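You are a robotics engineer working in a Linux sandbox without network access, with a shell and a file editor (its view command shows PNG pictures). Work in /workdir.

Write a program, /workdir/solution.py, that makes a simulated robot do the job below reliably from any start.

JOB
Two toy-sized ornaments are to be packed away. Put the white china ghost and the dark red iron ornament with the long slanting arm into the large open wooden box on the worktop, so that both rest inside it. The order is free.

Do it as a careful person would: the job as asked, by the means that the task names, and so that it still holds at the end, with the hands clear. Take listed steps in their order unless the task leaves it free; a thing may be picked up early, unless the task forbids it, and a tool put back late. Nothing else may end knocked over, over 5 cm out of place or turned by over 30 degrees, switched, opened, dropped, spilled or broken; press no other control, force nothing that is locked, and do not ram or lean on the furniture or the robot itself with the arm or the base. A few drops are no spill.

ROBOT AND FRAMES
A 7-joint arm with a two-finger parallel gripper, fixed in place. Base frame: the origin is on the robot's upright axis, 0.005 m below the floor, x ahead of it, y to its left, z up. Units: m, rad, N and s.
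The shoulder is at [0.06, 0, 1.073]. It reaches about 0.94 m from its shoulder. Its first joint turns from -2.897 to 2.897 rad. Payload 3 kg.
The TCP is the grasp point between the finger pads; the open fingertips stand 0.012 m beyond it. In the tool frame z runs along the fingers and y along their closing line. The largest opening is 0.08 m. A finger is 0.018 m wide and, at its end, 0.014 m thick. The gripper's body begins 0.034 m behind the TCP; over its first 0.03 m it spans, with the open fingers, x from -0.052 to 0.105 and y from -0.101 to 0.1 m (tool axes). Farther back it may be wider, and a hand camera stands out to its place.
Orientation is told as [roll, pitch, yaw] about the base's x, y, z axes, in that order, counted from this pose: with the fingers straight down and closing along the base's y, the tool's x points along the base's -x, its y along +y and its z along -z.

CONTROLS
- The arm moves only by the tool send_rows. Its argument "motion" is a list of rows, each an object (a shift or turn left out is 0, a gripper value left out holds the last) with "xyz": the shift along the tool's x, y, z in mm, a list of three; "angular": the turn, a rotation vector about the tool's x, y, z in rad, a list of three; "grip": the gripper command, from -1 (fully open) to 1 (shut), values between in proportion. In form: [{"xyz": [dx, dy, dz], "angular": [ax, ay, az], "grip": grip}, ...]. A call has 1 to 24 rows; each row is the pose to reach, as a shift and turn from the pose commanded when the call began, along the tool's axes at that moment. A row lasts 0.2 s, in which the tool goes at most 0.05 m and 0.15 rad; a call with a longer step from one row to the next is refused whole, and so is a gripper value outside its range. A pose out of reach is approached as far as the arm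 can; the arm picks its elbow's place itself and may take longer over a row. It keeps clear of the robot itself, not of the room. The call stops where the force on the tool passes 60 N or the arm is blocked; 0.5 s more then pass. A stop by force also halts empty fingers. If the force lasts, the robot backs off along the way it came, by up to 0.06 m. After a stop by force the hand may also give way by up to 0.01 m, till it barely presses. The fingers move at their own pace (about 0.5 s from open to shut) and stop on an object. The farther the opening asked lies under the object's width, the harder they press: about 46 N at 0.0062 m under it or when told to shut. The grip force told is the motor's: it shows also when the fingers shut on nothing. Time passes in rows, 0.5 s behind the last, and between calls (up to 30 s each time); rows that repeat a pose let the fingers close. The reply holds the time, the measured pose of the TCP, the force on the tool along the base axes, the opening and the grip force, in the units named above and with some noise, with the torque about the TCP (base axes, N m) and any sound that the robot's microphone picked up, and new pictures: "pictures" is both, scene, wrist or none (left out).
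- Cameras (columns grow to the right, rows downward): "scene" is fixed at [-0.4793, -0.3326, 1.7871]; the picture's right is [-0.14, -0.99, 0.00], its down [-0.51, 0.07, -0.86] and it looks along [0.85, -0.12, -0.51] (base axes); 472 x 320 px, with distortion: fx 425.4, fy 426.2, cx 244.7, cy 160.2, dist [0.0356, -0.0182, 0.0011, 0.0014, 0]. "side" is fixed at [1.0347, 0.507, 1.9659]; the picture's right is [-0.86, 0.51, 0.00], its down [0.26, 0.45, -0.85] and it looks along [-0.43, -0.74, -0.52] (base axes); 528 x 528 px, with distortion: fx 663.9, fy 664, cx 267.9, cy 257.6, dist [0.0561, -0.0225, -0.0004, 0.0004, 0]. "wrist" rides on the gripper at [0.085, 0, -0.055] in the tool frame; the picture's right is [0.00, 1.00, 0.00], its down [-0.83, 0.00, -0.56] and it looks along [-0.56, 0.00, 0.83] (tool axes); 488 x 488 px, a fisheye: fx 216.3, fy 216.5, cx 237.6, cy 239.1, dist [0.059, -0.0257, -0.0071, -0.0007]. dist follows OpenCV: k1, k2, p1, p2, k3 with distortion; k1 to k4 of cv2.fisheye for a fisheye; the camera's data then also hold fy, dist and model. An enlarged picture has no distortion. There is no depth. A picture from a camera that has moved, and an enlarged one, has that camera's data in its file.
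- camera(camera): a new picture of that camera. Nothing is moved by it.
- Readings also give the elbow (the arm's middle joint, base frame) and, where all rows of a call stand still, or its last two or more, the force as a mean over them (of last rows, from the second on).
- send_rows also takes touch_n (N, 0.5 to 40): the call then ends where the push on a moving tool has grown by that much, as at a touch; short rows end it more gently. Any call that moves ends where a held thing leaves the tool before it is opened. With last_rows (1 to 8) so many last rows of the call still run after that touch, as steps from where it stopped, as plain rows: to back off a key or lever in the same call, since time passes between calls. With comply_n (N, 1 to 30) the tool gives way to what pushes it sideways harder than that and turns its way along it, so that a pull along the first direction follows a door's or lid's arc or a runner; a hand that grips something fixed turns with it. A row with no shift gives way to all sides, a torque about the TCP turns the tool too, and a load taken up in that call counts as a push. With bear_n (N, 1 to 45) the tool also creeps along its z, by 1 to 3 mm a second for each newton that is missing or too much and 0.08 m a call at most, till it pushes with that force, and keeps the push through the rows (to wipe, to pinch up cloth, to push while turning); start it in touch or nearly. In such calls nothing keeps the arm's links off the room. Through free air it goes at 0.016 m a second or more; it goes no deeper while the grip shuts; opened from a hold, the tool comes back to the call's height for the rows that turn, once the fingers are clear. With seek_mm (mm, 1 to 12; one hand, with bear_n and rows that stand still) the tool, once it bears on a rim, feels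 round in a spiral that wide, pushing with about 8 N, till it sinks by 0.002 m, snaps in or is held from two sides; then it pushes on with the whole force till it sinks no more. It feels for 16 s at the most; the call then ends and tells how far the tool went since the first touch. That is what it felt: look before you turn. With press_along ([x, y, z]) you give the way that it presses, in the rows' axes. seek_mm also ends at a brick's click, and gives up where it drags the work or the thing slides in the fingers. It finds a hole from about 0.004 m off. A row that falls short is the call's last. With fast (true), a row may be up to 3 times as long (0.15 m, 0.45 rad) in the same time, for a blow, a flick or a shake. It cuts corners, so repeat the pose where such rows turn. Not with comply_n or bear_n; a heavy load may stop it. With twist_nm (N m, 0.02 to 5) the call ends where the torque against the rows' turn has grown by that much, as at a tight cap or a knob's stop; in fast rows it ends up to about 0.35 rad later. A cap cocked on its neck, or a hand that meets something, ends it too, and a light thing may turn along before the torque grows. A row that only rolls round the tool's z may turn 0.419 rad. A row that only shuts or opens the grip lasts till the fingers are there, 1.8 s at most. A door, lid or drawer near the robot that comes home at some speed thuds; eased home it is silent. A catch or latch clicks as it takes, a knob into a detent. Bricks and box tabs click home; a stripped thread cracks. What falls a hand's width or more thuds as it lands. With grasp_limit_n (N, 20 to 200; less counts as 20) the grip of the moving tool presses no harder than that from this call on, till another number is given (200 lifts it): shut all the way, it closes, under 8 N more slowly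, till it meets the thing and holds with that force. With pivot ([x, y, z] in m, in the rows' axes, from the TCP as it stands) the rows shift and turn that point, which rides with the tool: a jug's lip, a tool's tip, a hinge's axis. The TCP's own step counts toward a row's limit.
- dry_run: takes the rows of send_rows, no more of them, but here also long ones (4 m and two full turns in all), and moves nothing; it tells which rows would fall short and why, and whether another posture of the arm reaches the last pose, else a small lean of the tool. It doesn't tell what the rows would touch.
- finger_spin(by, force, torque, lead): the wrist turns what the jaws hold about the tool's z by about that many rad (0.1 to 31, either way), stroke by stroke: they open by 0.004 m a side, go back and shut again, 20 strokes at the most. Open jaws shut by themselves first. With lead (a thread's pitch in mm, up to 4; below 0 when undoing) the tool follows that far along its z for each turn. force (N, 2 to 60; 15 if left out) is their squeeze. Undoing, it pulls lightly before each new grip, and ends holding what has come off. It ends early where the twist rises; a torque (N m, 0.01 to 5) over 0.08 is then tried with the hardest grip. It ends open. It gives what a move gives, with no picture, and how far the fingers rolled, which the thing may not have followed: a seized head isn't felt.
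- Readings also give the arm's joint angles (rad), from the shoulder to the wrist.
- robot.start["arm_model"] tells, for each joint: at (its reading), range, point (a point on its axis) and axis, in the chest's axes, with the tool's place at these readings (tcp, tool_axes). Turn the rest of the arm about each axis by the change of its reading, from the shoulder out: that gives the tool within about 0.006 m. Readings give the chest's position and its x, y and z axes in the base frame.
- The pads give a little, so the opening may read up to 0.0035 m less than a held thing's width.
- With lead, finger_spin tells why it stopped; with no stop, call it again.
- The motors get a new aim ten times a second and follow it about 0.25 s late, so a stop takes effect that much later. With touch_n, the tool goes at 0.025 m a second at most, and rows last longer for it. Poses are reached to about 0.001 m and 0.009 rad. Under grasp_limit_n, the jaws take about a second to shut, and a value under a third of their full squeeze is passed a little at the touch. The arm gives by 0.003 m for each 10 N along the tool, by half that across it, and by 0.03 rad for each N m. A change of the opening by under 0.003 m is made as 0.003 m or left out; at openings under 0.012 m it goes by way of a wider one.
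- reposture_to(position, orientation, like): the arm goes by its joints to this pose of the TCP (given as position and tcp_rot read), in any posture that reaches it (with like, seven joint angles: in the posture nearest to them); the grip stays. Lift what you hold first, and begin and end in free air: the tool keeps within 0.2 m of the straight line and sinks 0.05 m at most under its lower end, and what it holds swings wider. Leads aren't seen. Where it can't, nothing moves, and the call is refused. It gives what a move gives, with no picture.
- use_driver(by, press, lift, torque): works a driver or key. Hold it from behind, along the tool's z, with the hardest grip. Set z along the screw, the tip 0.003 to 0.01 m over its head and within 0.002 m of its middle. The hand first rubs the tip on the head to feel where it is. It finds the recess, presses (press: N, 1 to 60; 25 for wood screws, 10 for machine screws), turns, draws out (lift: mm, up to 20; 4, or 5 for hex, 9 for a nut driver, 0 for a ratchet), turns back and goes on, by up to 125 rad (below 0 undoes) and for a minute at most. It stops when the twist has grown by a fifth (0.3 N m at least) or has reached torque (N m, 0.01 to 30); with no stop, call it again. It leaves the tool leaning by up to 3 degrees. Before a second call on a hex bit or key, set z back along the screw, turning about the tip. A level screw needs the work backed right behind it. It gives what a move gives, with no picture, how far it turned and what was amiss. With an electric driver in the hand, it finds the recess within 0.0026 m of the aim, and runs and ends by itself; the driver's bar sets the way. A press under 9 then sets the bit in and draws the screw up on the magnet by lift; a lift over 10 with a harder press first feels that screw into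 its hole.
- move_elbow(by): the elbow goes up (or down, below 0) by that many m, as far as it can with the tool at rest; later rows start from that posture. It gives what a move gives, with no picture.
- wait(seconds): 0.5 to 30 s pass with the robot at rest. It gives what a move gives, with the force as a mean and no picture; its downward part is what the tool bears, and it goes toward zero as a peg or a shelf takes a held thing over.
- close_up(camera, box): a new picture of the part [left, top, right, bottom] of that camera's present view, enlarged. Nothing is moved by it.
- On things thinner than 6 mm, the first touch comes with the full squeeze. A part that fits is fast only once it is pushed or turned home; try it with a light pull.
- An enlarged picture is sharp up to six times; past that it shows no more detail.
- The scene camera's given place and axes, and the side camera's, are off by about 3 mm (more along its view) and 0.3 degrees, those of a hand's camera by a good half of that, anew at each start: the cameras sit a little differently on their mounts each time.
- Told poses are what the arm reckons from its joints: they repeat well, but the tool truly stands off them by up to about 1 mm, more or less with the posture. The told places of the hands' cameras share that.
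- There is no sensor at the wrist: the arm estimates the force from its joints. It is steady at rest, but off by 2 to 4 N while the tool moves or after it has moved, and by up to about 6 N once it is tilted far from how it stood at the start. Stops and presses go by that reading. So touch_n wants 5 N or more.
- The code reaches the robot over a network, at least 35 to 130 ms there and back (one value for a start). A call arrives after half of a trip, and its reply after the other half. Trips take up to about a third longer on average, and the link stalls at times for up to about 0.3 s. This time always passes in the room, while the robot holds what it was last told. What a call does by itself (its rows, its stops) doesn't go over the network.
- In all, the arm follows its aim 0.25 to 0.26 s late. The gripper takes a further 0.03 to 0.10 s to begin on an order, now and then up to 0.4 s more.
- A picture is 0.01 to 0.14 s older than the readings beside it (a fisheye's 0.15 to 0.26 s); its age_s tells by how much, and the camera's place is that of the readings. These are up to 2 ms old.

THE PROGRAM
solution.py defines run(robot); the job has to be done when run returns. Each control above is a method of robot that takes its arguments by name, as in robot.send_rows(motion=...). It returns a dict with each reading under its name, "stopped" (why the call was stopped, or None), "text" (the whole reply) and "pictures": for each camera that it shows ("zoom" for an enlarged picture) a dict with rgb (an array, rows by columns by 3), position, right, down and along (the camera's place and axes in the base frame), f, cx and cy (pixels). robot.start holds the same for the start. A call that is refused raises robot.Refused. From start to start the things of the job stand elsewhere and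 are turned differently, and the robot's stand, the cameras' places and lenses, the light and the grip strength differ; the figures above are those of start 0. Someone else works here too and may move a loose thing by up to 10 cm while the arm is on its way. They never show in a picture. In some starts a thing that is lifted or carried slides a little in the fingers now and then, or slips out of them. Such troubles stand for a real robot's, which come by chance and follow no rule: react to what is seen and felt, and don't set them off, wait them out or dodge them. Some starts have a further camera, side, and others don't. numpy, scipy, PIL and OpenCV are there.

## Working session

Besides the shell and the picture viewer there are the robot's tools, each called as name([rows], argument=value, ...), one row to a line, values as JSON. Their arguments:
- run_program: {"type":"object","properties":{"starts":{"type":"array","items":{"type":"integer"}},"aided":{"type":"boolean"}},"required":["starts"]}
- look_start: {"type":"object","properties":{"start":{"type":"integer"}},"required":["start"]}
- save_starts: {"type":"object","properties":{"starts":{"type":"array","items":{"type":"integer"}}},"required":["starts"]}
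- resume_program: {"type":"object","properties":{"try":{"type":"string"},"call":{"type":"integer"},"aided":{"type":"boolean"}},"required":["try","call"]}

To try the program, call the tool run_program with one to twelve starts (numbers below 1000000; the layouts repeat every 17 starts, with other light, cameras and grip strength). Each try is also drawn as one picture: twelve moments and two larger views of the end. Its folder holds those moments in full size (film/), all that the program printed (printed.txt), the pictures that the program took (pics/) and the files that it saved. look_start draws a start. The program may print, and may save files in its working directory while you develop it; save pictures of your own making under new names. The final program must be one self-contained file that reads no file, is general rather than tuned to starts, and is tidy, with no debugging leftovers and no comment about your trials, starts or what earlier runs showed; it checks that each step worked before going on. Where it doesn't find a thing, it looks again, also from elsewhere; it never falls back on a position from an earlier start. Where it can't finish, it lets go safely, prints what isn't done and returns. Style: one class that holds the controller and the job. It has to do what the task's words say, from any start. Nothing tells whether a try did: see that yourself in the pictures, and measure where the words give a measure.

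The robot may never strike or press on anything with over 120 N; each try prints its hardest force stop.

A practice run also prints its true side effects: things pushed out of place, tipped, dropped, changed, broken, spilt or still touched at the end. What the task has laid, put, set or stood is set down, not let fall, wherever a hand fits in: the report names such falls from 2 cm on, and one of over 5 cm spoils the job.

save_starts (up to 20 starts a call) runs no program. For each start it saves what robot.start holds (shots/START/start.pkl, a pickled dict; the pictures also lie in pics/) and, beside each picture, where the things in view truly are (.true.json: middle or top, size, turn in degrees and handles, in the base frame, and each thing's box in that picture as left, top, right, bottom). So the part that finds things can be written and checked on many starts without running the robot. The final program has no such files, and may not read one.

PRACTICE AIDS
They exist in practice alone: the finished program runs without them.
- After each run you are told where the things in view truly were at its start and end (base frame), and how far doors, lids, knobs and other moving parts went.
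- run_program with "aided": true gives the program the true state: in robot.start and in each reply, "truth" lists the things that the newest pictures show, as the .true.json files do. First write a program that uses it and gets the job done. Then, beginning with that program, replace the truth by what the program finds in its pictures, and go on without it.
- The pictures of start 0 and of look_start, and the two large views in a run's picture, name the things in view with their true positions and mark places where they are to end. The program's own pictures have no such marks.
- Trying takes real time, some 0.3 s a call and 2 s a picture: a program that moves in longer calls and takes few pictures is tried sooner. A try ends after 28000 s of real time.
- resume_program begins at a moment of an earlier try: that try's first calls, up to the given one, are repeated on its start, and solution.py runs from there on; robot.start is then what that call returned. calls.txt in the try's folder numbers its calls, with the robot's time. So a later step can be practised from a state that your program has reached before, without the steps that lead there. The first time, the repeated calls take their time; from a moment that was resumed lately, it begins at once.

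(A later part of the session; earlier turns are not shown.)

```bash
cd /workdir; sed -n 420,800p dev/core.py
```

```text
    def screens(self, name=None):
        """The solids that can hide the named thing."""
        solids = [(self.kitchen, self.furniture()), (self.box, self.hollow(self.BOX, self.BOX_WALL))]
        for other, pose in self.things.items():
            if other != name and pose is not None:
                spheres = self.shapes[other]["spheres"]
                solids.append((pose, np.repeat(spheres[:, :3], 2, 1) + 0.9 * spheres[:, 3:] * ([-1, 1] * 3)))
        return solids

    def silhouette(self, view, name, pose, window):
        parts = self.shapes[name]["parts"]
        pixels = self.project(view, self.corners(name, pose)) - (window[1].start, window[0].start)
        pixels = np.round(16 * pixels).astype(np.int32)
        mask = np.zeros(view["usable"][window].shape, np.uint8)
        first = 0
        for part in parts:
            cv2.fillConvexPoly(mask, cv2.convexHull(pixels[first:first + len(part)]), 1, cv2.LINE_8, 4)
            first += len(part)
        return mask

    def surroundings(self, view, name, pose):
        """The picture's window round a thing, and which of its pixels nothing else hides."""
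        eye, corners, distance = view["position"], self.corners(name, pose), self.distance(view, name, pose)
        pixels, border = self.project(view, corners), 6 + 0.025 * view["f"] / distance
        size = view["usable"].shape[::-1]
        left, top = np.clip(pixels.min(0) - border, 0, np.subtract(size, 4)).astype(int)
        right, bottom = np.clip(pixels.max(0) + border, (left + 4, top + 4), size).astype(int)
        window = slice(top, bottom), slice(left, right)
        rays = view["rays"][window][::2, ::2]
        to_ground = max(eye[2] - corners[:, 2].min() - 0.004, 0.01) / np.maximum(-rays[..., 2], 1e-6)
        ends = eye + rays * np.minimum(distance - 0.015, to_ground)[..., None]
        covered = self.hidden(eye, ends, self.screens(name), 0.0).astype(np.uint8)
        covered = cv2.resize(cv2.dilate(covered, np.ones((2, 2), np.uint8)), (right - left, bottom - top))
        return window, view["usable"][window] & (covered == 0)

    def evidence(self, view, name, pose):
        """Like surroundings, and with a layer that tells each pixel's likeness to the thing (-1 to 1).

        It leans mostly on the colours found inside and outside of the outline, so the light does not matter.
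        """
        window, clear = self.surroundings(view, name, pose)
        inside, shades = self.silhouette(view, name, pose, window) > 0, view["shades"][window]
        own, other = (gaussian_filter(np.bincount(part, minlength=np.prod(self.SHADES)).reshape(self.SHADES)
                                      / max(len(part), 1), 0.7).ravel()[shades]
                      for part in (shades[clear & inside], shades[clear & ~inside]))
        layer = 0.7 * (own - other) / (own + other + 1e-5) + 0.3 * view[name][window]
        return window, clear, (clear * layer).astype(np.float32)

    def distance(self, view, name, pose):
        return np.linalg.norm(self.middle(name, pose) - view["position"])

    def shows(self, view, name, pose):
        """Whether the view would show enough of a thing at this pose."""
        points = self.carry(pose, self.shapes[name]["spheres"][:, :3])
        return (self.distance(view, name, pose) < self.FAR
                and self.in_sight(view, points, self.screens(name)).mean() >= self.ENOUGH_IN_SIGHT)

    def match(self, view, name, pose):
        """How well a patch of the thing's colour fills its outline at this pose and ends there (0 to 1)."""
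        window, clear, layer = self.evidence(view, name, pose)
        mask = self.silhouette(view, name, pose, window)
        reach = 2 + int(0.008 * view["f"] / self.distance(view, name, pose))
        inside = clear & (mask > 0)
        rim = clear & (cv2.dilate(mask, np.ones((2 * reach + 1,) * 2, np.uint8)) > mask)
        if min(inside.sum(), rim.sum()) < 80 or not self.shows(view, name, pose):
            return 0.0
        return min(np.mean(layer[inside] > 0) - np.mean(layer[rim] > 0), 2 * np.mean(view[name][window][inside] > 0))

    def fit_thing(self, views, name, pose, step, lift=False, tilt=False):
        """Refine a thing's place and heading, and if so told also its height and its tilt."""
        layers = []
        for view in views:
            window, _, layer = self.evidence(view, name, pose)
            layers.append((view, window, self.distance(view, name, pose) ** 2 * layer))
        middle = self.middle(name, pose)
        ray = self.unit((middle - views[-1]["position"] + 1e-6) * (1, 1, lift))
        across = self.unit(np.cross(ray, (0, 0, 1)))
        shifts = np.array([2 * ray, across, np.cross(ray, across)])
        spin = not (self.shapes[name]["round"] and pose[2, 2] > 0.99)

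        def moved(values):
            return self.pose(middle + values[..., :3] @ shifts, self.turn(values[..., 3:])) @ self.pose(-middle) @ pose

        def score(trials):
            return np.array([sum(np.vdot(layer, self.silhouette(view, name, trial, window))
                                 for view, window, layer in layers) for trial in moved(trials)])

        steps = step * np.array([1, 1, lift, 20 * tilt, 20 * tilt, 12 * spin])
        return moved(self.climb(score, np.zeros(6), steps, 3)[0])

    def follow(self, view, name, pose):
        """Refine a thing's pose in a new view; gives it with its match."""
        near = self.distance(view, name, pose) < self.NEAR
        for step in (0.005, 0.002):
            pose = self.fit_thing([view], name, pose, step, near)
        return pose, self.match(view, name, pose)

    def settle(self, name, pose):
        """This pose raised or lowered onto the surface under it."""
        drop = self.support_height(self.middle(name, pose)[None])[0] - self.corners(name, pose)[:, 2].min()
        return self.pose((0, 0, drop)) @ pose

    def search(self, view, name):
        """Likely resting poses of the thing on the worktop, on the microwave or in the box, with their matches."""
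        shape = self.shapes[name]
        places = self.carry(self.kitchen, self.grid(np.arange(-0.15, 0.46, 0.012), np.arange(-0.56, 1.2, 0.012), 0))
        places[:, 2] = self.support_height(places)
        places = places[np.linalg.norm(places - view["position"], axis=1) < self.FAR]
        places = places[self.in_sight(view, places + (0, 0, 0.055), self.screens(name))]
        middles = places + (0, 0, 0.04)
        rays = self.unit(middles - view["position"])
        across = self.unit(np.cross(rays, (0.01, 0, 1)))
        angles = np.linspace(0, 2 * np.pi, 12, endpoint=False)[:, None, None]
        halo = middles + shape["radius"] * (np.cos(angles) * across + np.sin(angles) * np.cross(rays, across))
        colour = np.maximum(view[name], 0).astype(np.float32)
        around = self.sample(colour, self.project(view, halo)).mean(0)
        promise = self.sample(cv2.GaussianBlur(colour, (0, 0), 4), self.project(view, middles)) - around
        keep = np.argsort(-promise)[:min(300, np.sum(promise > 0.15))]
        index, yaw = self.grid(keep, np.radians(np.arange(0, 360, 12))).T
        index, fits = index.astype(int), []
        for rest in shape["rests"] if len(keep) else ():
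            poses = self.level_pose(np.c_[places[index], yaw]) @ rest
            scores = self.sample(colour, self.project(view, self.carry(poses, shape["spheres"][:, :3]))).mean(-1)
            scores -= around[index]
            for _ in range(4):
                best = np.argmax(scores)
                if scores[best] < 0.25:
                    break
                pose = self.fit_thing([view], name, poses[best], 0.008)
                if abs(self.settle(name, pose)[2, 3] - pose[2, 3]) < 0.02:
                    fits.append((pose, self.match(view, name, pose)))
                close = np.linalg.norm(places[index] - places[index[best]], axis=1) < 0.05
                scores[close & ((shape["round"] and rest[2, 2] > 0.99) | (np.cos(yaw - yaw[best]) > 0.5))] = -np.inf
        return sorted(fits, key=lambda fit: -fit[1])

    def locate(self, view, name):
        """The thing's best pose in this view with its match: near its last one, or elsewhere, or leaning."""
        last, fits = self.things[name], [(None, 0.0)]
        if last is not None and self.shows(view, name, last):
            fits.append(self.follow(view, name, last))
        if fits[-1][1] < self.SURE_MATCH:
            fits += [self.follow(view, name, pose) for pose, _ in self.search(view, name)[:3]]
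        fits.sort(key=lambda fit: -fit[1])
        if 0.3 < fits[0][1] < self.SURE_MATCH:
            for pose, quality in fits[:3]:
                if quality > 0.3 and self.distance(view, name, pose) < self.NEAR + 0.1:
                    for step in (0.008, 0.005, 0.002):
                        pose = self.fit_thing([view], name, pose, step, True, True)
                    fits.append((pose, self.match(view, name, pose) - 0.08))
        return max(fits, key=lambda fit: fit[1])

    # ------------------------------------------------------------------ the arm's model

    def build_arm(self, model, chest):
        """Joint axes and link offsets with every joint at zero."""
        axes, points = self.unit(np.array(model["axis"])), np.array(model["point"] + [model["tcp"]]) + chest
        tool = np.array(model["tool_axes"]).T
        for joint, angle in enumerate(model["at"]):
            back = self.turn(-angle * axes[joint])
            points[joint + 1:] = points[joint] + (points[joint + 1:] - points[joint]) @ back.T
            axes[joint + 1:], tool = axes[joint + 1:] @ back.T, back @ tool
        self.axes, self.offsets, self.tool_turn = axes, np.diff(points, axis=0, prepend=0), tool
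        self.limits = np.array(model["range"]).T + [[0.1], [-0.1]]
        self.limits[:, 3] = 0.6, 2.8

    def frames(self, joints):
        """Poses of the seven links and of the tool."""
        turns = self.turn(joints[..., None] * self.axes)
        links = self.pose(self.offsets, np.concatenate(
            [turns, np.broadcast_to(self.tool_turn, turns.shape[:-3] + (1, 3, 3))], -3))
        for link in range(1, 8):
            links[..., link, :, :] = links[..., link - 1, :, :] @ links[..., link, :, :]
        return links

    def solve(self, goals, joints, rounds):
        """Joint angles for tool poses by least joint motion, as the arm itself moves; and which are reached."""
        joints = np.array(joints, float)
        for left in range(rounds, -1, -1):
            frames = self.frames(joints)
            tool = frames[:, 7]
            twist = Rotation.from_matrix(goals[:, :3, :3] @ tool[:, :3, :3].swapaxes(1, 2)).as_rotvec()
            error = np.c_[goals[:, :3, 3] - tool[:, :3, 3], 0.3 * twist]
            if not left:
                return joints, np.linalg.norm(error, axis=1) < 0.002
            axes = np.einsum("nlij,lj->nli", frames[:, :7, :3, :3], self.axes)
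            effect = np.concatenate([np.cross(axes, tool[:, None, :3, 3] - frames[:, :7, :3, 3]), 0.3 * axes], -1)
            step = (effect @ np.linalg.solve(effect.swapaxes(1, 2) @ effect + 2e-4 * np.eye(6), error[..., None]))[..., 0]
            step /= np.maximum(1, np.abs(step).max(1, keepdims=True) / 0.4)
            joints = np.clip(joints + step, *self.limits)

    def joints(self):
        return np.array(self.state["joint angles"])

    def hand(self, opening=MAX_OPENING):
        """Spheres (x, y, z, radius) round the fingers, the gripper, its camera and the wrist, in the tool frame."""
        gap = opening / 2
        return np.r_[self.grid(0, (-gap - 0.008, gap + 0.008), (0.003, -0.009), 0.0095),
                     self.grid(0, (-gap - 0.015, gap + 0.015), -0.024, 0.013),
                     self.grid(0, np.linspace(-0.082, 0.082, 7), -0.055, 0.022),
                     self.grid(0, np.linspace(-0.072, 0.072, 5), -0.084, 0.034),
                     self.grid(0, 0, (-0.125, -0.165, -0.205, -0.245), 0.05),
                     [(0, 0.08, -0.115, 0.022), (0, -0.06, -0.118, 0.034), (0.085, 0, -0.058, 0.024),
                      (0.055, 0, -0.082, 0.016), (-0.03, 0, -0.063, 0.028)]]

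    def loaded_hand(self, name, hold, opening):
        """The hand's spheres together with those of a thing held at this pose in the tool frame."""
        spheres = self.shapes[name]["spheres"]
        return np.r_[self.hand(opening), np.c_[self.carry(hold, spheres[:, :3]), spheres[:, 3]]]

    def gap_to_thing(self, centres, radii, name, pose):
        spheres = self.shapes[name]["spheres"]
        others = self.carry(pose, spheres[:, :3])
        squares = (centres ** 2).sum(-1)[..., None] - 2 * centres @ others.T + (others ** 2).sum(-1)
        return ((np.sqrt(np.maximum(squares, 0)) - spheres[:, 3]).min(-1) - radii).min(-1)

    def clearance(self, centres, radii, ignore=None):
        """The least distance of each set of spheres from the room, the stand, the box and the ornaments."""
        gaps = np.full(centres.shape[:-1], 1.0, np.float32)
        solids = [(self.kitchen, self.furniture() + list(self.KEEP_OUT)), (np.eye(4), self.STAND),
                  (self.box, self.hollow(self.BOX, self.BOX_WALL))]
        if self.things["ghost"] is None:
            solids.append((self.kitchen, [(*self.MICROWAVE[:5], self.MICROWAVE[5] + 0.14)]))
        for frame, blocks in solids:
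            local = np.moveaxis((centres - frame[:3, 3]) @ frame[:3, :3], -1, 0).astype(np.float32, order="C")
            for block in blocks:
                x, y, z = (np.maximum(block[2 * i] - local[i], local[i] - block[2 * i + 1]) for i in range(3))
                outside = np.sqrt(np.maximum(x, 0) ** 2 + np.maximum(y, 0) ** 2 + np.maximum(z, 0) ** 2)
                gaps = np.minimum(gaps, outside + np.minimum(np.maximum(np.maximum(x, y), z), 0))
        least = (gaps - radii).min(-1)
        for name, pose in self.things.items():
            if pose is not None and name not in (ignore, self.held):
                least = np.minimum(least, self.gap_to_thing(centres, radii, name, pose))
        return least

    def hand_clearance(self, tools, spheres, ignore=None):
        return self.clearance(self.carry(tools, spheres[:, :3]), spheres[:, 3], ignore)

    def link_clearance(self, frames):
        centres = np.concatenate([self.carry(frames[..., link, :, :], np.array(spheres)[:, :3])
                                  for link, spheres in self.LINKS.items()], -2)
        return self.clearance(centres, np.concatenate(list(self.LINKS.values()))[:, 3]) - 0.005

    @classmethod
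    def risk(cls, clearance):
        """The cost of coming this near to something."""
        return 8 * np.maximum(0, 1 - clearance / cls.ROOMY) ** 2 + np.where(
            clearance < cls.TOO_TIGHT, cls.UNFIT * (1 + 100 * (cls.TOO_TIGHT - clearance)), 0)

    # ------------------------------------------------------------------ planning

    def strain(self, lines, joints):
        """The cost for the arm of following lines of tool poses from these joint angles, and where it ends."""
        course, reached = [joints], True
        for step in range(lines.shape[1]):
            joints, there = self.solve(lines[:, step], joints, 4)
            course.append(joints)
            reached = reached & there
        course = np.stack(course, 1)
        slack = np.minimum(course - self.limits[0], self.limits[1] - course).min(1)
        cost = 3 * (np.maximum(0, 1 - slack / 0.35) ** 2).sum(1) + self.UNFIT * ~reached
        cost += 2 * np.maximum(0, np.abs(course[:, -1] - course[:, 0]).max(1) - 0.6)
        return cost + self.risk(self.link_clearance(self.frames(course)).min(1)), joints

    def postures(self, lines, near):
        """For each line of tool poses: the cost of the best posture to follow it in, and its first joint angles."""
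        wrists = lines[:, 0, :3, 3] - 0.2 * lines[:, 0, :3, 2] - self.offsets[0]
        seeds = [np.tile(near, (len(lines), 1))]
        for swing, roll in itertools.product((-0.7, 0.0, 0.7), (0.6, -2.2)):
            seeds.append(np.tile([swing, -0.1, -swing, 1.8, 0.0, 1.3, roll], (len(lines), 1)))
            seeds[-1][:, 0] += np.arctan2(wrists[:, 1], wrists[:, 0])
        repeated = np.tile(lines, (len(seeds), 1, 1, 1))
        joints, reached = self.solve(repeated[:, 0], np.concatenate(seeds), 18)
        costs = np.full(len(joints), 10.0 * self.UNFIT)
        if reached.any():
            costs[reached] = self.strain(repeated[reached], joints[reached])[0]
        costs += 0.5 * np.linalg.norm((joints - near) * (1, 1, 1, 1, 0.7, 0.7, 0.5), axis=1)
        best = costs.reshape(len(seeds), -1).argmin(0) * len(lines) + np.arange(len(lines))
        return costs[best], joints[best]

    def grasp_line(self, grasps):
        """Tool poses of the approach to a grasp and of the lift after it."""
        approach = [grasps @ self.pose((0, 0, -back)) for back in np.linspace(self.STANDOFF, 0, 4)]
        return np.stack(approach + [self.pose((0, 0, self.LIFT)) @ grasps], -3)

    def grasp_risk(self, name, grasps, width):
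        lines = self.grasp_line(grasps)
        lifted = self.pose((0, 0, self.LIFT)) @ self.things[name]
        load = self.hand_clearance(lifted, self.shapes[name]["spheres"], name)
        going = self.hand_clearance(lines[:, :4], self.hand(), name).min(1)
        leaving = self.hand_clearance(lines[:, 4], self.hand(width), name)
        return self.risk(np.minimum(going, leaving)) + self.UNFIT * (load < -0.02)

    def grasp_choices(self, name):
        """Grasps of the thing as it lies, as (cost, tool pose, width, joint angles), best first."""
        pose, shape = self.things[name], self.shapes[name]
        lean, bearing = np.radians(self.grid((3, 12, 21, 30, 39, 48, 57, 66, 75), np.arange(0, 360, 15))).T
        ways = np.c_[np.sin(lean) * np.cos(bearing), np.sin(lean) * np.sin(bearing), -np.cos(lean)]
        grasps, costs, widths = [], [], []
        for (middle, axis, width, cost, limit), side in itertools.product(shape["handles"], (1, -1)):
            middle, closing = self.carry(pose, [middle])[0], side * self.unit(np.cross(ways, pose[:3, :3] @ axis))
            tools = self.pose(middle + self.BITE * ways, np.stack([np.cross(closing, ways), closing, ways], -1))
            hand, jaws = self.hand(), self.hand(width + 0.012)[:6]
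            fits = self.gap_to_thing(self.carry(self.grasp_line(tools)[:, :4], hand[:, :3]), hand[:, 3], name, pose)
            shuts = self.gap_to_thing(self.carry(tools, jaws[:, :3]), jaws[:, 3], name, pose)
            fouls = (fits.min(1) < 0.003) | (shuts < 0) | (np.abs(closing @ pose[:3, :3] @ limit) > 1)
            lever = np.linalg.norm((middle - self.middle(name, pose))[:2])
            variety = self.random.uniform(0, 0.5 * self.setbacks[name], len(tools))
            grasps.append(tools)
            widths.append(np.full(len(tools), width))
            costs.append(cost + 40 * lever + 1.5 * lean ** 2 + 2 * closing[:, 2] ** 2 + variety
                         + self.grasp_risk(name, tools, width) + self.UNFIT * fouls)
        grasps, costs, widths = np.concatenate(grasps), np.concatenate(costs), np.concatenate(widths)
        keep = np.argsort(costs)[:240]
        keep = keep[costs[keep] < self.UNFIT]
        if not len(keep):
            return []
        strain, joints = self.postures(self.grasp_line(grasps[keep]), self.joints())
        choices = zip(costs[keep] + strain, grasps[keep], widths[keep], joints)
        return sorted((choice for choice in choices if choice[0] < self.UNFIT), key=lambda choice: choice[0])

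    def set_down_line(self, tools):
        """Tool poses from above the box down to a set-down, and of the retreat after it."""
        down = [self.pose((0, 0, height)) @ tools for height in np.linspace(self.HOVER, 0, 4)]
        return np.stack(down + [tools @ self.pose((0, 0, -back * self.STANDOFF)) for back in (0.5, 1.0)], -3)

    def set_down_risk(self, name, hold, tools):
        lines, spheres = self.set_down_line(tools), self.shapes[name]["spheres"]
        x, y, _ = np.moveaxis(np.abs(self.carry(np.linalg.inv(self.box) @ tools @ hold, spheres[:, :3])), -1, 0)
        room = (np.minimum(self.BOX[1] - x, self.BOX[3] - y) - self.BOX_WALL - spheres[:, 3]).min(-1)
        for other, pose in self.things.items():
            if other != name and pose is not None:
                centres = self.carry(lines[:, 1:4] @ hold, spheres[:, :3])
                room = np.minimum(room, self.gap_to_thing(centres, spheres[:, 3], other, pose).min(1))
        costs = self.risk(room)
        fit = costs < self.UNFIT
        costs[fit] += self.risk(self.hand_clearance(lines[fit], self.hand(), name).min(1, initial=1.0))
        return costs

    def plan_set_down(self, name, hold, attitude, near):
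        """The best set-down in the box of a thing held like this, as (cost, tool pose, joint angles)."""
        places = self.grid(np.linspace(-0.15, 0.15, 11), np.linspace(-0.09, 0.09, 7), self.BOX_WALL,
                           np.radians(np.arange(0, 360, 15)))
        rest = self.pose((0, 0, 0), self.box[:3, :3].T @ attitude)
        rest[:3, 3] = (*-self.middle(name, rest)[:2], -self.corners(name, rest)[:, 2].min())
        tools = self.box @ self.level_pose(places) @ rest @ np.linalg.inv(hold)
        costs = self.set_down_risk(name, hold, tools)
        if not any(self.inside(other) for other in self.things if other != name):
            costs += 25 * np.maximum(0, 0.11 - np.abs(places[:, 0]))
        reach = np.linalg.norm(tools[:, :3, 3] - 0.2 * tools[:, :3, 2] - self.offsets[0], axis=1)
        order = np.argsort(costs + 20 * np.maximum(0, np.abs(reach - 0.52) - 0.1))
        keep = np.concatenate([order[places[order, 3] == yaw][:4] for yaw in np.unique(places[:, 3])])
        keep = keep[costs[keep] < self.UNFIT]
        if not len(keep):
            return self.UNFIT, None, None
        strain, joints = self.postures(self.set_down_line(tools[keep]), near)
        best = np.argmin(costs[keep] + strain)
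        return costs[keep][best] + strain[best], tools[keep][best], joints[best]

    def plan_grasp(self, name):
        """The best grasp from which the thing can also be set down in the box."""
        pose, tried, best = self.things[name], [], (self.UNFIT, None, None, None)
        for cost, grasp, width, joints in self.grasp_choices(name):
            if len(tried) >= 10 or (len(tried) >= 4 and best[0] < tried[0][0] + 4):
                break
            hold = np.linalg.inv(grasp) @ pose
            key = np.r_[grasp[2, :3], 10 * (grasp[:3, 3] - pose[:3, 3])]
            if all(np.linalg.norm(key - other) > 0.12 for _, other in tried):
                tried.append((cost, key))
                cost += self.plan_set_down(name, hold, pose[:3, :3], joints)[0]
                best = min(best, (cost, grasp, width, joints), key=lambda choice: choice[0])
        if best[1] is None:
            raise RuntimeError(f"no clear grasp of the {name}")
        return best[1:]

    def plan_route(self, goal):
        """Joint angles to pass on a clear way to the goal; a held thing stays level and over the worktop."""
        start = self.joints()
        spheres = self.loaded_hand(self.held, self.hold, self.state["width"]) if self.held else self.hand()
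        shares = np.linspace(0, 1, 11)[1:, None]
        up = self.tool()[2, :3]
```

```bash
cd /workdir; sed -n 800,1149p dev/core.py
```

```text
        up = self.tool()[2, :3]

        def cost(vias):
            stops = np.concatenate([np.tile(start, (len(vias), 1, 1)), vias, np.tile(goal, (len(vias), 1, 1))], 1)
            legs = np.diff(stops, axis=1)
            frames = self.frames((stops[:, :-1, None] + legs[:, :, None] * shares).reshape(len(vias), -1, 7))
            tools = frames[:, :, 7]
            gaps = np.minimum(self.hand_clearance(tools, spheres), self.link_clearance(frames))
            gone = np.linalg.norm(tools[..., :3, 3] - self.tool()[:3, 3], axis=-1)
            gaps += np.maximum(0, self.TOO_TIGHT + 0.002 - present) * (gone < 0.06)
            total = 3 * np.minimum(self.risk(gaps - 0.01), 12).mean(1) + self.risk(gaps.min(1))
            total += 0.5 * np.linalg.norm(legs, axis=2).sum(1)
            total += 3 * np.linalg.norm(np.diff(tools[..., :3, 3], axis=1), axis=2).sum(1)
            if self.held:
                inward = self.carry(np.linalg.inv(self.kitchen), self.middle(self.held, tools @ self.hold))[..., 0]
                total += 30 * np.maximum(0, self.WORKTOP[0] + 0.08 - inward).mean(1)
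                total += 15 * (1 - tools[..., 2, :3] @ up).max(1)
            return total

        here = self.frames(start)
        present = min(self.hand_clearance(here[7], spheres), self.link_clearance(here))
        vias = np.linspace(start, goal, 4)[1:3]
        best = cost(vias[None])[0]
        for spread in (0.05, 0.1, 0.04, 0.02, 0.2, 0.1, 0.05, 0.3, 0.1, 0.05):
            if spread == 0.2 and best < 15:
                break
            seeds = vias + self.random.normal(0, 2 * spread, (50, 1, 7))
            poses = np.tile(self.frames(vias)[:, 7], (50, 1, 1, 1))
            poses[..., :3, 3] += self.random.normal(0, 0.7 * spread, (50, 1, 3))
            poses[..., :3, 3] += self.random.normal(0, 0.7 * spread, (50, 2, 3))
            if self.held:
                poses[..., :3, :3] = self.turn(np.cross(poses[..., :3, :3] @ up, (0, 0, 1))) @ poses[..., :3, :3]
            else:
                poses[..., :3, :3] = self.turn(self.random.normal(0, 1.5 * spread, (50, 2, 3))) @ poses[..., :3, :3]
            trials = self.solve(poses.reshape(-1, 4, 4), seeds.reshape(-1, 7), 6)[0].reshape(-1, 2, 7)
            costs = cost(trials)
            if costs.min() < best:
                vias, best = trials[np.argmin(costs)], costs.min()
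        if best >= self.UNFIT:
            raise RuntimeError("no clear way for the arm")
        return [*vias, goal]

    def plan_look(self, target, distance):
        """Joint angles from which the hand's camera sees this point, from a side it was not yet seen from."""
        pitch, yaw, scale = self.grid((-0.5, -0.25, 0, 0.25, 0.5), np.radians(np.arange(0, 360, 20)),
                                      (0.75, 1.0, 1.25)).T
        turns = self.turn(np.outer(yaw, (0, 0, 1))) @ self.turn(np.outer(pitch, (0, 1, 0))) @ self.FINGERS_DOWN
        rays = turns @ self.SIGHT_LINE
        eyes = target - distance * scale[:, None] * rays
        tools = self.pose(eyes - turns @ self.CAMERA, turns)
        patch = target + self.grid((-0.04, 0.04), (-0.04, 0.04), 0)
        costs = self.risk(self.hand_clearance(tools, self.hand()) - 0.02) + 3 * np.abs(scale - 1) + pitch ** 2
        costs += 10 * self.hidden(eyes[:, None], patch, self.screens()[:2]).mean(1)
        for earlier, eye in self.looked[-8:]:
            if np.linalg.norm(earlier - target) < 0.1:
                costs += 4 * np.exp(-np.sum((eyes - eye) ** 2, axis=1) / (0.5 * distance) ** 2)
        keep = np.argsort(costs)[:90]
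        strain, joints = self.postures(tools[keep, None], self.joints())
        best = np.argmin(costs[keep] + strain)
        if costs[keep][best] + strain[best] >= self.UNFIT:
            raise RuntimeError("no clear place to look from")
        self.looked.append((target, eyes[keep][best]))
        return joints[best]

    # ------------------------------------------------------------------ moving

    def command(self, control, **arguments):
        """Call a control of the robot, keep its readings and notice when a held thing is gone."""
        try:
            self.state = control(**arguments)
        except self.robot.Refused as refusal:
            raise RuntimeError(f"the robot refused a move: {refusal}") from refusal
        name = self.held
        if name:
            self.things[name] = self.tool() @ self.hold
            if not self.gripping():
                self.held, self.things[name] = None, self.settle(name, self.things[name])
                raise RuntimeError(f"the {name} slipped out of the fingers")
        return self.state["stopped"]

    def gripping(self):
        return self.state["width"] > self.EMPTY and self.state["grasp_force"] > 5

    def travel(self, goal):
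        """Go to these joint angles, in legs short enough to keep to the planned way."""
        if np.abs(goal - self.joints()).max() < 0.02:
            return
        for stop in self.plan_route(goal):
            legs = int(np.abs(stop - self.joints()).max() / 0.7) + 1
            for joints in np.linspace(self.joints(), stop, legs + 1)[1:]:
                tool = self.frames(joints)[7]
                angles = Rotation.from_matrix(tool[:3, :3] @ self.FINGERS_DOWN).as_euler("xyz")
                stopped = self.command(self.robot.reposture_to, position=tool[:3, 3].tolist(),
                                       orientation=angles.tolist(), like=joints.tolist())
                if stopped:
                    raise RuntimeError(f"the arm was stopped on its way: {stopped}")

    def slide(self, goal, speed, **options):
        """Move the tool straight to a pose at about this speed; tells why it stopped early, if it did."""
        change = np.linalg.inv(self.tool()) @ goal
        shift, twist = change[:3, 3], Rotation.from_matrix(change[:3, :3]).as_rotvec()
        duration = max(np.linalg.norm(shift) / speed, np.linalg.norm(twist) / 0.4)
        shares = np.linspace(0, 1, int(np.clip(np.ceil(duration / self.ROW_TIME), 1, 24)) + 1)[1:]
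        if "touch_n" not in options:
            shares = (shares + shares ** 2 * (3 - 2 * shares)) / 2
        rows = [{"xyz": (1000 * share * shift).tolist(), "angular": (share * twist).tolist()} for share in shares]
        return self.command(self.robot.send_rows, motion=rows, **options)

    def grip(self, *openings):
        rows = [{"grip": float(np.clip(1 - 2 * opening / self.MAX_OPENING, -1, 1))} for opening in openings]
        self.command(self.robot.send_rows, motion=rows)

    # ------------------------------------------------------------------ looking

    def fixed_views(self):
        return [self.prepare(self.robot.camera(camera=name)["pictures"][name])
                for name in self.robot.start["pictures"] if name != "wrist"]

    def hand_view(self):
        self.command(self.robot.wait, seconds=0.5)
        return self.prepare(self.robot.camera(camera="wrist")["pictures"]["wrist"])

    def find_kitchen(self):
        """Find the kitchen, if need be with the hand raised and turned; gives the views that showed it."""
        views = [self.prepare(picture) for picture in self.robot.start["pictures"].values()]
        for twist in (0.5, -1.0, None):
            self.kitchen, support = self.fit_kitchen(views, self.guess_kitchen(views))
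            if support >= self.GOOD_EDGES:
                return views
            if twist:
                self.slide(self.pose((0, 0, 0.03)) @ self.tool() @ self.level_pose((0, 0, 0, twist)), 0.02, touch_n=10)
                views = [self.hand_view()] + self.fixed_views()
        raise RuntimeError("the worktop was not found")

    def find_room(self):
        """Find the kitchen and the box, and refine both from nearer by."""
        views = self.find_kitchen()
        self.box = self.fit_box(views, self.guess_box(views))[0]
        for along in (0.2, 0.5, 0.3, 0.7):
            self.travel(self.plan_look(self.carry(self.kitchen, [(0.1, along, 0.08)])[0], 0.45))
            view = self.hand_view()
            self.kitchen = self.fit_kitchen(views + [view] * 2, [self.kitchen])[0]
            self.box[2, 3] = self.kitchen[2, 3]
            if self.update_box(view):
                return self.update_things(view)
        raise RuntimeError("the box was not found")

    def update_box(self, view):
        """Follow the box in a hand view, or search for it with all cameras; whether it was seen."""
        rim = self.carry(self.box, self.grid((-0.21, 0, 0.21), (-0.15, 0, 0.15), self.BOX[5]))
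        if self.in_sight(view, rim, [(self.kitchen, self.furniture())]).sum() < 6:
            return False
        pose, support = self.fit_box([view], [self.box])
        if support < self.GOOD_EDGES or self.shift(pose, self.box) > 0.012:
            views = [view] + self.fixed_views()
            pose, support = self.fit_box(views, [self.box] + self.guess_box(views))
        if support >= self.GOOD_EDGES:
            self.box = pose
        return support >= self.GOOD_EDGES

    def update_things(self, view):
        """Locate each thing that is in view or missing; one that has not moved is fitted to two views."""
        for name, last in self.things.items():
            if name == self.held or (name in self.sightings and not self.shows(view, name, last)):
                continue
            earlier = self.sightings.pop(name, None)
            pose, quality = self.locate(view, name)
            if quality < self.FAIR_MATCH:
                continue
            if earlier and self.shift(pose, last) < 0.04 and self.distance(view, name, pose) < self.NEAR:
                leaning = np.abs(self.shapes[name]["rests"][:, 2, 2] - pose[2, 2]).min() > 1e-6
                both = self.fit_thing([earlier, view], name, pose, 0.003, True, leaning)
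                if self.match(view, name, both) > quality - 0.05:
                    pose = both
            self.things[name], self.sightings[name] = pose, view

    def look(self):
        view = self.hand_view()
        self.update_box(view)
        self.update_things(view)

    def find(self, name):
        """Look at one place after another until the thing is seen, beginning where it was last."""
        places = list(self.carry(self.kitchen, [(0.11, -0.12, 0.36), (0.05, 0.2, 0.05), (0.3, 0.15, 0.05),
                                                (-0.09, -0.25, 0.05), (0.3, 0.6, 0.05), (0.0, 0.75, 0.05)]))
        places.insert(2, self.box[:3, 3] + (0, 0, 0.1))
        if name == "iron":
            places.append(places.pop(0))
        if self.things[name] is not None:
            places = [self.middle(name, self.things[name]) + (0, 0, 0.03)] * 2 + places
        for place in places:
            if name in self.sightings:
                return
            try:
                self.travel(self.plan_look(place, 0.32))
                self.look()
            except RuntimeError as trouble:
                print(trouble)
        if name not in self.sightings:
            raise RuntimeError(f"the {name} was not found")

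    # ------------------------------------------------------------------ the job

    @staticmethod
    def shift(first, second):
        """How far two poses are apart, a turn counting at 0.1 m from the axis."""
        turn = Rotation.from_matrix(first[:3, :3] @ second[:3, :3].T).magnitude()
        return np.linalg.norm(first[:3, 3] - second[:3, 3]) + 0.1 * turn

    def inside(self, name):
        """Whether the thing was seen resting on the box's floor, all of it within the walls."""
        if name not in self.sightings:
            return False
        x, y, z = self.carry(np.linalg.inv(self.box), self.corners(name, self.things[name])).T
        return np.abs(x).max() < self.BOX[1] and np.abs(y).max() < self.BOX[3] and z.min() < self.BOX_WALL + 0.015

    def seen_grasp(self, name, hold, planned, tolerance):
        """Look, and give the tool pose that takes the thing this way where it is now."""
        self.look()
        if name not in self.sightings:
            raise RuntimeError(f"the {name} is no longer where it was")
        grasp = self.things[name] @ np.linalg.inv(hold)
        if self.shift(grasp, planned) > tolerance:
            raise RuntimeError(f"the {name} is not where the hand expected it")
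        return grasp

    def pick(self, name):
        """Close in on the thing in two steps, looking before each, then grip it and lift it."""
        grasp, width, joints = self.plan_grasp(name)
        hold = np.linalg.inv(grasp) @ self.things[name]
        self.travel(joints)
        for back, tolerance in ((self.STANDOFF / 2, 0.03), (0.0, 0.015)):
            grasp = self.seen_grasp(name, hold, grasp, tolerance)
            line = self.grasp_line(grasp[None])
            if self.grasp_risk(name, grasp[None], width) + self.strain(line, self.joints()[None])[0] >= self.UNFIT:
                raise RuntimeError(f"the {name} needs another grasp")
            if self.slide(grasp @ self.pose((0, 0, -back)), 0.025, touch_n=8):
                raise RuntimeError(f"the hand touched something on its way to the {name}")
        self.seen_grasp(name, hold, grasp, 0.02)
        del self.sightings[name]
        self.grip(width + 0.016, width + 0.008, width)
        self.grip(0.0, 0.0)
        if abs(self.state["width"] - width) > 0.012 or not self.gripping():
            raise RuntimeError(f"the fingers did not close on the {name} as they should")
        self.held, self.hold, self.origin = name, hold, self.things[name]
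        if self.slide(self.pose((0, 0, self.LIFT)) @ self.tool(), 0.05):
            raise RuntimeError(f"the {name} could not be lifted")
        self.origin_joints = self.joints()

    def put(self, name):
        """Carry the held thing over a free place in the box, check that place and set it down there."""
        cost, planned, joints = self.plan_set_down(name, self.hold, self.origin[:3, :3], self.joints())
        if cost >= self.UNFIT:
            raise RuntimeError(f"no clear place for the {name} in the box")
        place = np.linalg.inv(self.box) @ planned
        self.travel(joints)
        self.look()
        aim = self.box @ place
        line = self.set_down_line(aim[None])
        cost = self.set_down_risk(name, self.hold, aim[None]) + self.strain(line, self.joints()[None])[0]
        if self.shift(aim, planned) > 0.04 or cost[0] >= self.UNFIT:
            raise RuntimeError(f"the place for the {name} has changed")
        if self.shift(line[0, 0], self.tool()) > 0.01:
            self.slide(line[0, 0], 0.06)
        self.set_down(aim)

    def set_down(self, aim):
        """Lower the held thing to about this tool pose, till it is felt to rest, and let go of it."""
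        name, above = self.held, self.tool()
        if not self.slide(self.pose((0, 0, 0.025)) @ aim, 0.025, touch_n=10):
            for _ in range(3):
                height = self.tool()[2, 3]
                self.slide(self.pose((0, 0, -0.02)) @ aim, 0.01, touch_n=5)
                if self.tool()[2, 3] < aim[2, 3] + 0.012 or self.tool()[2, 3] > height - 0.003:
                    break
        if self.tool()[2, 3] > aim[2, 3] + 0.035:
            self.slide(above, 0.05)
            raise RuntimeError(f"the {name} met something on its way down")
        self.held, width = None, self.state["width"]
        self.grip(width + 0.004, width + 0.012)
        self.grip(self.MAX_OPENING)
        self.slide(self.tool() @ self.pose((0, 0, -self.STANDOFF)), 0.06)

    def put_back(self):
        """Set the held thing down where it was taken from."""
        self.travel(self.origin_joints)
        self.set_down(self.origin @ np.linalg.inv(self.hold))

    def free_hand(self):
        """After a setback: open the empty hand, and draw it back where it is near something and has room."""
        if self.state["width"] < self.MAX_OPENING - 0.005:
            self.grip(self.MAX_OPENING)
        tool = self.tool()
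        ways = np.array([tool @ self.pose((0, 0, -0.08)), self.pose((0, 0, 0.06)) @ tool, tool])
        gaps = self.hand_clearance(ways, self.hand())
        costs = self.strain(ways[:, None], np.tile(self.joints(), (3, 1)))[0] + self.risk(gaps) + (0, 3, 3)
        if gaps[2] < self.ROOMY and np.argmin(costs) < 2:
            self.slide(ways[np.argmin(costs)], 0.025, touch_n=15)

    def confirm(self):
        """Look into the box with the hand well clear; whether both things are seen resting in it."""
        self.travel(self.plan_look(self.box[:3, 3] + (0, 0, 0.1), 0.32))
        self.look()
        return all(map(self.inside, self.things))

    def pack(self, name):
        """Bring one thing into the box, from wherever the job stands."""
        if not self.held:
            self.find(name)
            if self.inside(name):
                return
            self.pick(name)
        self.put(name)
        self.look()

    def recover(self, name, last_chance):
        """Count a setback, and get the hand ready for another attempt or for the end."""
        self.setbacks[name] += 1
        self.sightings.pop(name, None)
        try:
            if self.held and (last_chance or self.setbacks[name] % 3 == 0):
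                self.put_back()
            if not self.held:
                self.free_hand()
        except RuntimeError as trouble:
            print(trouble)

    def run(self):
        try:
            self.find_room()
        except RuntimeError as trouble:
            print(f"Not done: {trouble}, so nothing was packed.")
            return
        for step in range(self.MAX_STEPS, 0, -1):
            left = [name for name in self.things if not self.inside(name)]
            name = self.held or min(left or self.things, key=lambda name: self.setbacks[name] // 3)
            try:
                if left:
                    self.pack(name)
                elif self.confirm():
                    print("Both ornaments rest in the box.")
                    return
            except RuntimeError as trouble:
                print(f"Setback: {trouble}.")
                self.recover(name, step <= 2)
        print("Not seen in the box at the end:", ", ".join(name for name in self.things if not self.inside(name)))


def run(robot):
    Packer(robot).run()
```

```bash
cd /workdir/dev; for f in debug_tail.py mock.py data.py t11.py t12.py t13.py t5.py build.sh; do echo "#### $f"; cat $f; done; ls ../runs
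```

```text
#### debug_tail.py


USE_TRUTH = True


class Debug(Packer):
    def __init__(self, robot):
        self.log = open("log.txt", "w"); self.rec = []; self.truth = None; self.n = 0
        Packer.__init__(self, robot)
    def say(self, *a):
        print(*a, file=self.log, flush=True)
    def command(self, control, **a):
        self.n += 1
        try:
            return Packer.command(self, control, **a)
        except RuntimeError as e:
            self.say("   !!", e); raise
        finally:
            s = self.state
            extra = [l for l in s["text"].split("\n") if not l.startswith(("time", "position", "tcp_rot", "force", "wrist_t", "width", "grasp_f", "joint", "elbow", "chest"))]
            dq = np.abs(np.array(a["like"]) - s["joint angles"]).max().round(3) if "like" in a else ""
            self.say(f"{s['time']:.1f}", getattr(control, "__name__", "?")[:9], len(a.get("motion", "")) or "", a.get("touch_n", ""), np.round(s["position"], 3).tolist(), "F", s["force"], "w", s["width"], s["grasp_force"], dq, s["stopped"] or "", *extra)
    def hand_view(self):
        self.command(self.robot.wait, seconds=0.5)
        r = self.robot.camera(camera="wrist"); self.truth = r.get("truth")
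        self.view = self.prepare(r["pictures"]["wrist"])
        self.rec.append(dict(pic=r["pictures"]["wrist"], state={k: v for k, v in self.state.items() if k not in ("pictures", "truth")}, truth=self.truth,
                             before=dict(self.things), box0=self.box, held=self.held, hold0=self.hold))
        return self.view
    def update_things(self, view):
        if USE_TRUTH and (not self.rec or view is not self.view): return
        Packer.update_things(self, view)
        if not self.rec or view is not self.view: return
        self.rec[-1].update(things=dict(self.things), box=self.box.copy(), kitchen=self.kitchen, hold=self.hold)
        out = []
        for key, name in (("antique", "iron"), ("china", "ghost"), ("fruit", None)):
            p = self.things[name] if name else self.box
            t = [t for t in self.truth or [] if t["name"].startswith(key)]
            o = f"{name or 'box'}"
            if p is None: o += " None"
            else:
                if name: o += " q%.2f v%.1f" % self.match(view, name, p)
                if t:
                    c = self.carry(p, [{"iron": (0.0085, 0, 0.054), "ghost": (0, 0, 0.065), None: (0, 0, 0.045)}[name]])[0]
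                    o += f" e{np.round((c - t[0]['centre']) * 1000).astype(int).tolist()} tilt {np.degrees(np.arccos(min(1,p[2, 2]))):.0f}/{t[0].get('tilt')}"
            out.append(o)
        self.say(f"  LOOK {len(self.rec) - 1}:", " | ".join(out))
        if USE_TRUTH:
            for key, name in (("antique", "iron"), ("china", "ghost")):
                t = [t for t in self.truth or [] if t["name"].startswith(key)]
                if name == self.held: continue
                if t and t[0]["tilt"] < 4:
                    t = t[0]
                    self.things[name] = self.level_pose([*t["centre"][:2], t["foot_top_z"][0], np.radians(t["yaw"] - 90)]) @ self.pose((-0.0085 * (name == "iron"), 0, 0))
                elif not t: self.things[name] = self.rec[-1]["before"][name]
    def pick(self, name):
        self.say("PICK", name); Packer.pick(self, name)
    def put(self, name):
        self.say("PUT", name); Packer.put(self, name)


def run(robot):
    import pickle
    p = Debug(robot)
    try:
        p.run()
    finally:
        pickle.dump((robot.start, p.rec), open("rec.pkl", "wb"))
#### mock.py
"""kinematic mock: truth-based perception, to test the planner"""
import sys,time
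from fitroom import *
from core import Packer
from scipy.spatial.transform import Rotation as Ro
np.set_printoptions(precision=3,suppress=True,linewidth=200)
def tpose(t,P):
    if t['name'].startswith('antique'):
        return P.level_pose([*t['centre'][:2],t['foot_top_z'][0],np.radians(t['yaw']-90)])@P.pose((-0.0085,0,0))
    return P.level_pose([*t['centre'][:2],t['foot_top_z'][0],np.radians(t['yaw'])])
class Rb:
    class Refused(Exception): pass
    def __init__(s,start): s.start=start; s.q=np.array(start['joint angles']); s.w=0.08; s.n=0; s.minc=(1,''); s.tag=''; s.tilt=0
    def reply(s,st=None):
        T=s.P.frames(s.q)[7]; s.n+=1
        return {'position':T[:3,3],'tcp_rot':Ro.from_matrix(T[:3,:3]@s.P.FINGERS_DOWN).as_euler('xyz'),'joint angles':s.q.copy(),'width':s.w,'grasp_force':46,'stopped':st}
    def check(s,qs,kind):
        P=s.P; f=P.frames(np.array(qs)); sp=P.loaded_hand(P.held,P.hold,s.w) if P.held and kind=='travel' else P.hand(s.w)
        c=np.minimum(P.hand_clearance(f[:,7],sp,None if kind=='travel' else P.cur),P.link_clearance(f)).min()
        s.minc=min(s.minc,(round(float(c),3),kind+' '+s.tag))
        if P.held: s.tilt=max(s.tilt,np.degrees(np.arccos(np.clip(((f[:,7]@P.hold)[:,2,:3]@P.attitude[2]).min(),-1,1))))
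    def reposture_to(s,position,orientation,like):
        s.check(np.linspace(s.q,like,20),'travel'); s.q=np.array(like); return s.reply()
    def wait(s,seconds): return s.reply()
    def send_rows(s,motion,**o):
        P=s.P; T=P.frames(s.q)[7]; qs=[]; st=None
        for r in motion:
            if 'grip' in r:
                s.w=(1-r['grip'])*0.04
                if s.w<0.06 and P.things.get(P.cur) is not None: s.w=max(s.w,{'iron':0.026,'ghost':0.042}[P.cur])
            G=T@P.pose(np.array(r.get('xyz',[0,0,0]))/1000,P.turn(r.get('angular',[0,0,0])))
            if P.held and 'touch_n' in o and P.corners(P.held,G@P.hold)[:,2].min()<P.box[2,3]+0.009: st='touch';break
            q,ok=P.solve(G[None],s.q[None],5); s.q=q[0]; qs.append(s.q)
            if not ok[0]: print('   SHORT')
        if qs: s.check(qs,'slide')
        return s.reply(st)
class M(Packer):
    cur=None
    def find_room(s): s.travel(s.plan_look(s.carry(s.kitchen,[(0.1,0.2,0.08)])[0],0.45))
    def look(s): pass
    def pick(s,n): s.cur=n; s.robot.tag='pick '+n; Packer.pick(s,n)
    def put(s,n): s.robot.tag='put '+n; Packer.put(s,n)
    def plan_grasp(s,n):
        g,w,j=Packer.plan_grasp(s,n); K=s.kitchen[:3,:3].T@g[:3,:3]
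        s.note+=f" {n}: lean {np.degrees(np.arccos(-g[2,2])):.0f} roll {np.degrees(np.arcsin(g[2,1])):.0f} camz {g[2,0]:.1f} h {(np.linalg.inv(s.things[n])@g)[:3,3]} risk {s.grasp_risk(n,g[None],w)[0]:.1f};"
        return g,w,j
def setup(i):
    s,t=truth(i); r=Rb(s); P=M(r); r.P=P; P.note=''
    views=[P.prepare(p) for p in s['pictures'].values()]
    P.kitchen=P.fit_kitchen(views,P.guess_kitchen(views))[0]; P.kitchen[2,3]=t['fruit crate']['foot_top_z'][0]
    P.box=tpose(t['fruit crate'],P); P.things={'iron':tpose(t['antique stirrer ornament'],P),'ghost':tpose(t['china ghost ornament'],P)}
    return r,P
if __name__=='__main__':
    for i in map(int,sys.argv[1:]):
        r,P=setup(i); t0=time.time(); P.run()
        print(i,f'{time.time()-t0:.0f}s calls {r.n} min {r.minc} tilt {r.tilt:.0f}',P.note,flush=True)
#### data.py
import glob,pickle,re,sys,time,numpy as np,cv2
from core import Packer
from mock import Rb
np.set_printoptions(precision=3,suppress=True,linewidth=200)
KEY={'iron':'antique','ghost':'china','box':'fruit'}
CEN={"iron": (0.0085, 0, 0.054), "ghost": (0, 0, 0.065), 'box': (0, 0, 0.045)}
def runs(pat='00[89]'):
    ds=sorted(glob.glob(f'/workdir/runs/{pat}_start*'),key=lambda d:(d.split('/')[-1][:3],int(d.split('start')[-1])))
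    return [d for d in ds if glob.glob(d+'/rec.pkl')]
def load(d,cls=Packer):
    start,rec=pickle.load(open(d+'/rec.pkl','rb'))
    P=cls(Rb(start)); return P,start,rec
def tr(r,name):
    t=[t for t in r['truth'] or [] if t['name'].startswith(KEY[name])]
    return t[0] if t else None
def tpose(t):
    P=Packer
    if t['name'].startswith('antique'):
        return P.level_pose([*t['centre'][:2],t['centre'][2]-0.0542,np.radians(t['yaw']-90)])@P.pose((-0.0085,0,0))
    return P.level_pose([*t['centre'][:2],t['centre'][2]-t['size'][2]/2,np.radians(t['yaw'])])
def at(P,r):
    P.state=r['state'];P.kitchen=r['kitchen'].copy();P.box=r['box'].copy();P.held=r['held'];P.hold=r['hold0'];P.things=dict(r['before'])
    return P.prepare(r['pic'])
def err(name,p,t): return (Packer.carry(p,[CEN[name]])[0]-t['centre'])*1000
def outline(P,v,name,p,im,col):
    m=P.silhouette(v,name,p,(slice(0,im.shape[0]),slice(0,im.shape[1])))
    cs,_=cv2.findContours(m,cv2.RETR_LIST,cv2.CHAIN_APPROX_NONE); cv2.drawContours(im,cs,-1,col,1)
def crop(P,v,name,p,ims,size=240):
    px=P.project(v,P.corners(name,p)); c=(px.min(0)+px.max(0))/2; h=np.ptp(px,axis=0).max()/2*1.2+4
    M=np.array([[size/2/h,0,size/2-c[0]*size/2/h],[0,size/2/h,size/2-c[1]*size/2/h]])
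    return np.hstack([cv2.warpAffine(i,M,(size,size),flags=cv2.INTER_CUBIC) for i in ims])
def ev(v,name): return np.repeat(((v[name]+1)*127).astype(np.uint8)[...,None],3,-1)
def sheet(tiles,cols,path):
    tiles=list(tiles)
    while len(tiles)%cols: tiles.append(tiles[0]*0)
    cv2.imwrite(path,np.vstack([np.hstack(tiles[i:i+cols]) for i in range(0,len(tiles),cols)])[...,::-1])
def label(t,s): 
    t=t.copy(); cv2.putText(t,s,(3,14),0,0.45,(255,255,0),1); return t
#### t11.py
# search from scratch on every recorded view
from data import *
name=sys.argv[1]; out=[]
for d in runs(sys.argv[2] if len(sys.argv)>2 else '00[89]'):
    P,start,rec=load(d)
    for k,r in enumerate(rec[:22]):
        if r['held']==name: continue
        v=at(P,r); P.things[name]=None; t=tr(r,name); t0=time.time()
        p,q=P.locate(v,name); dt=time.time()-t0
        vis=bool(t) and (t['tilt']>0 or P.shows(v,name,tpose(t)))
        e=np.linalg.norm(err(name,p,t)) if t and p is not None else -1
        dist=np.linalg.norm(t['centre']-np.array(r['pic']['position'])) if t else -1
        tl=np.degrees(np.arccos(min(1,p[2,2]))) if p is not None else -1
        out.append((d[-12:],k,vis,q,e,dist,tl,t['tilt'] if t else -1,dt,p))
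pickle.dump(out,open(f'o_{name}.pkl','wb'))
good=[o for o in out if o[2] and 0<=o[4]<15 and abs(o[6]-o[7])<5]
print(name,'good',len(good),'q',np.percentile([o[3] for o in good],[0,5,25,50,100]),'time',np.mean([o[8] for o in out]))
for o in out:
    if (o[2] and not(0<=o[4]<15 and abs(o[6]-o[7])<5 and o[3]>0.7)) or (not o[2] and o[3]>0.45): print(*o[:3],'q %.2f e %.0f d %.2f tilt %.0f/%.0f'%o[3:8])
#### t12.py
from data import *
name=sys.argv[1]; thr=float(sys.argv[2])
out=pickle.load(open(f'o_{name}.pkl','rb')); tiles=[]; cur=None
for o in out:
    good=o[2] and 0<=o[4]<15 and abs(o[6]-o[7])<5 and o[3]>0.7
    if good or o[9] is None or (o[3]<thr and not o[2]): continue
    d=[x for x in runs('*') if x.endswith(o[0])][0]
    if d!=cur: P,start,rec=load(d); cur=d
    v=at(P,rec[o[1]]); im=v['rgb'].copy(); outline(P,v,name,o[9],im,(255,0,255))
    px=P.project(v,P.corners(name,o[9])); c=(px.min(0)+px.max(0))/2; h=np.ptp(px,axis=0).max()/2*2+10; size=220
    M=np.array([[size/2/h,0,size/2-c[0]*size/2/h],[0,size/2/h,size/2-c[1]*size/2/h]])
    tiles.append(label(cv2.warpAffine(im,M,(size,size),flags=cv2.INTER_CUBIC),f"{o[0].split('start')[1]}:{o[1]} q{o[3]:.2f} d{P.distance(v,name,o[9]):.2f}"))
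sheet(tiles[:49],7,'/workdir/viz/a.png')
#### t13.py
from data import *
def feats(P,v,name,p):
    w,clear=P.surroundings(v,name,p); m=P.silhouette(v,name,p,w)
    dy,dx=np.gradient(cv2.GaussianBlur(m.astype(np.float32),(0,0),0.8)); g=np.hypot(dx,dy)+1e-9
    out=[]
    for e in v['edges']:
        e=e[w]; out.append(((e[...,0]*(dx*dx-dy*dy)+e[...,1]*2*dx*dy)/g)[clear].sum()/g[clear].sum())
    c=P.corners(name,p); us=(P.sample(v['usable'].astype(np.float32),P.project(v,c))>0.99).mean()
    k=P.carry(np.linalg.inv(P.kitchen),[P.middle(name,p)])[0]
    return out+[us,k[0],P.distance(v,name,p),(v[name][w][clear&(m>0)]>0).mean()]
for name in ('ghost','iron'):
    out=pickle.load(open(f'o_{name}.pkl','rb')); cur=None; G=[];B=[]
    for o in out:
        good=o[2] and 0<=o[4]<15 and abs(o[6]-o[7])<5
        if o[9] is None or o[3]<0.5: continue
        d=[x for x in runs('*') if x.endswith(o[0])][0]
        if d!=cur: P,start,rec=load(d); cur=d
        v=at(P,rec[o[1]]); f=[o[3]]+feats(P,v,name,o[9])
        (G if good else B).append(f)
        if not good and f[3]>0.8 and f[4]>-0.15: print(o[0],o[1],np.round(f,2),round(o[4]))
    print(name,'good\n',np.percentile(G,[0,2,10,50,100],axis=0),'\nbad\n',np.percentile(B,[0,50,90,98,100],axis=0))
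#### t5.py
from data import *
d=sys.argv[1]; name=sys.argv[2]
P,start,rec=load(d); tiles=[]
for k in map(int,sys.argv[3:]):
    r=rec[k]; v=at(P,r); im=v['rgb'].copy()
    if r['things'][name] is not None: outline(P,v,name,r['things'][name],im,(0,255,0))
    print(k,tr(r,name))
    tiles.append(label(im,str(k)))
sheet(tiles,3,'/workdir/viz/a.png')
print(P.shapes[name]['rests'])
#### build.sh
cd /workdir/dev; if [ "$1" = clean ]; then cp core.py ../solution.py; else cat core.py debug_tail.py > ../solution.py; fi; python3 -m py_compile ../solution.py; rm -rf ../__pycache__
002_start3
003_start14
003_start16
003_start3
004_start4
005_start7
007_start4
008_start0
008_start1
008_start2
008_start3
008_start4
008_start5
009_start10
009_start11
009_start12
009_start13
009_start14
009_start15
009_start16
009_start6
009_start7
009_start8
009_start9
```

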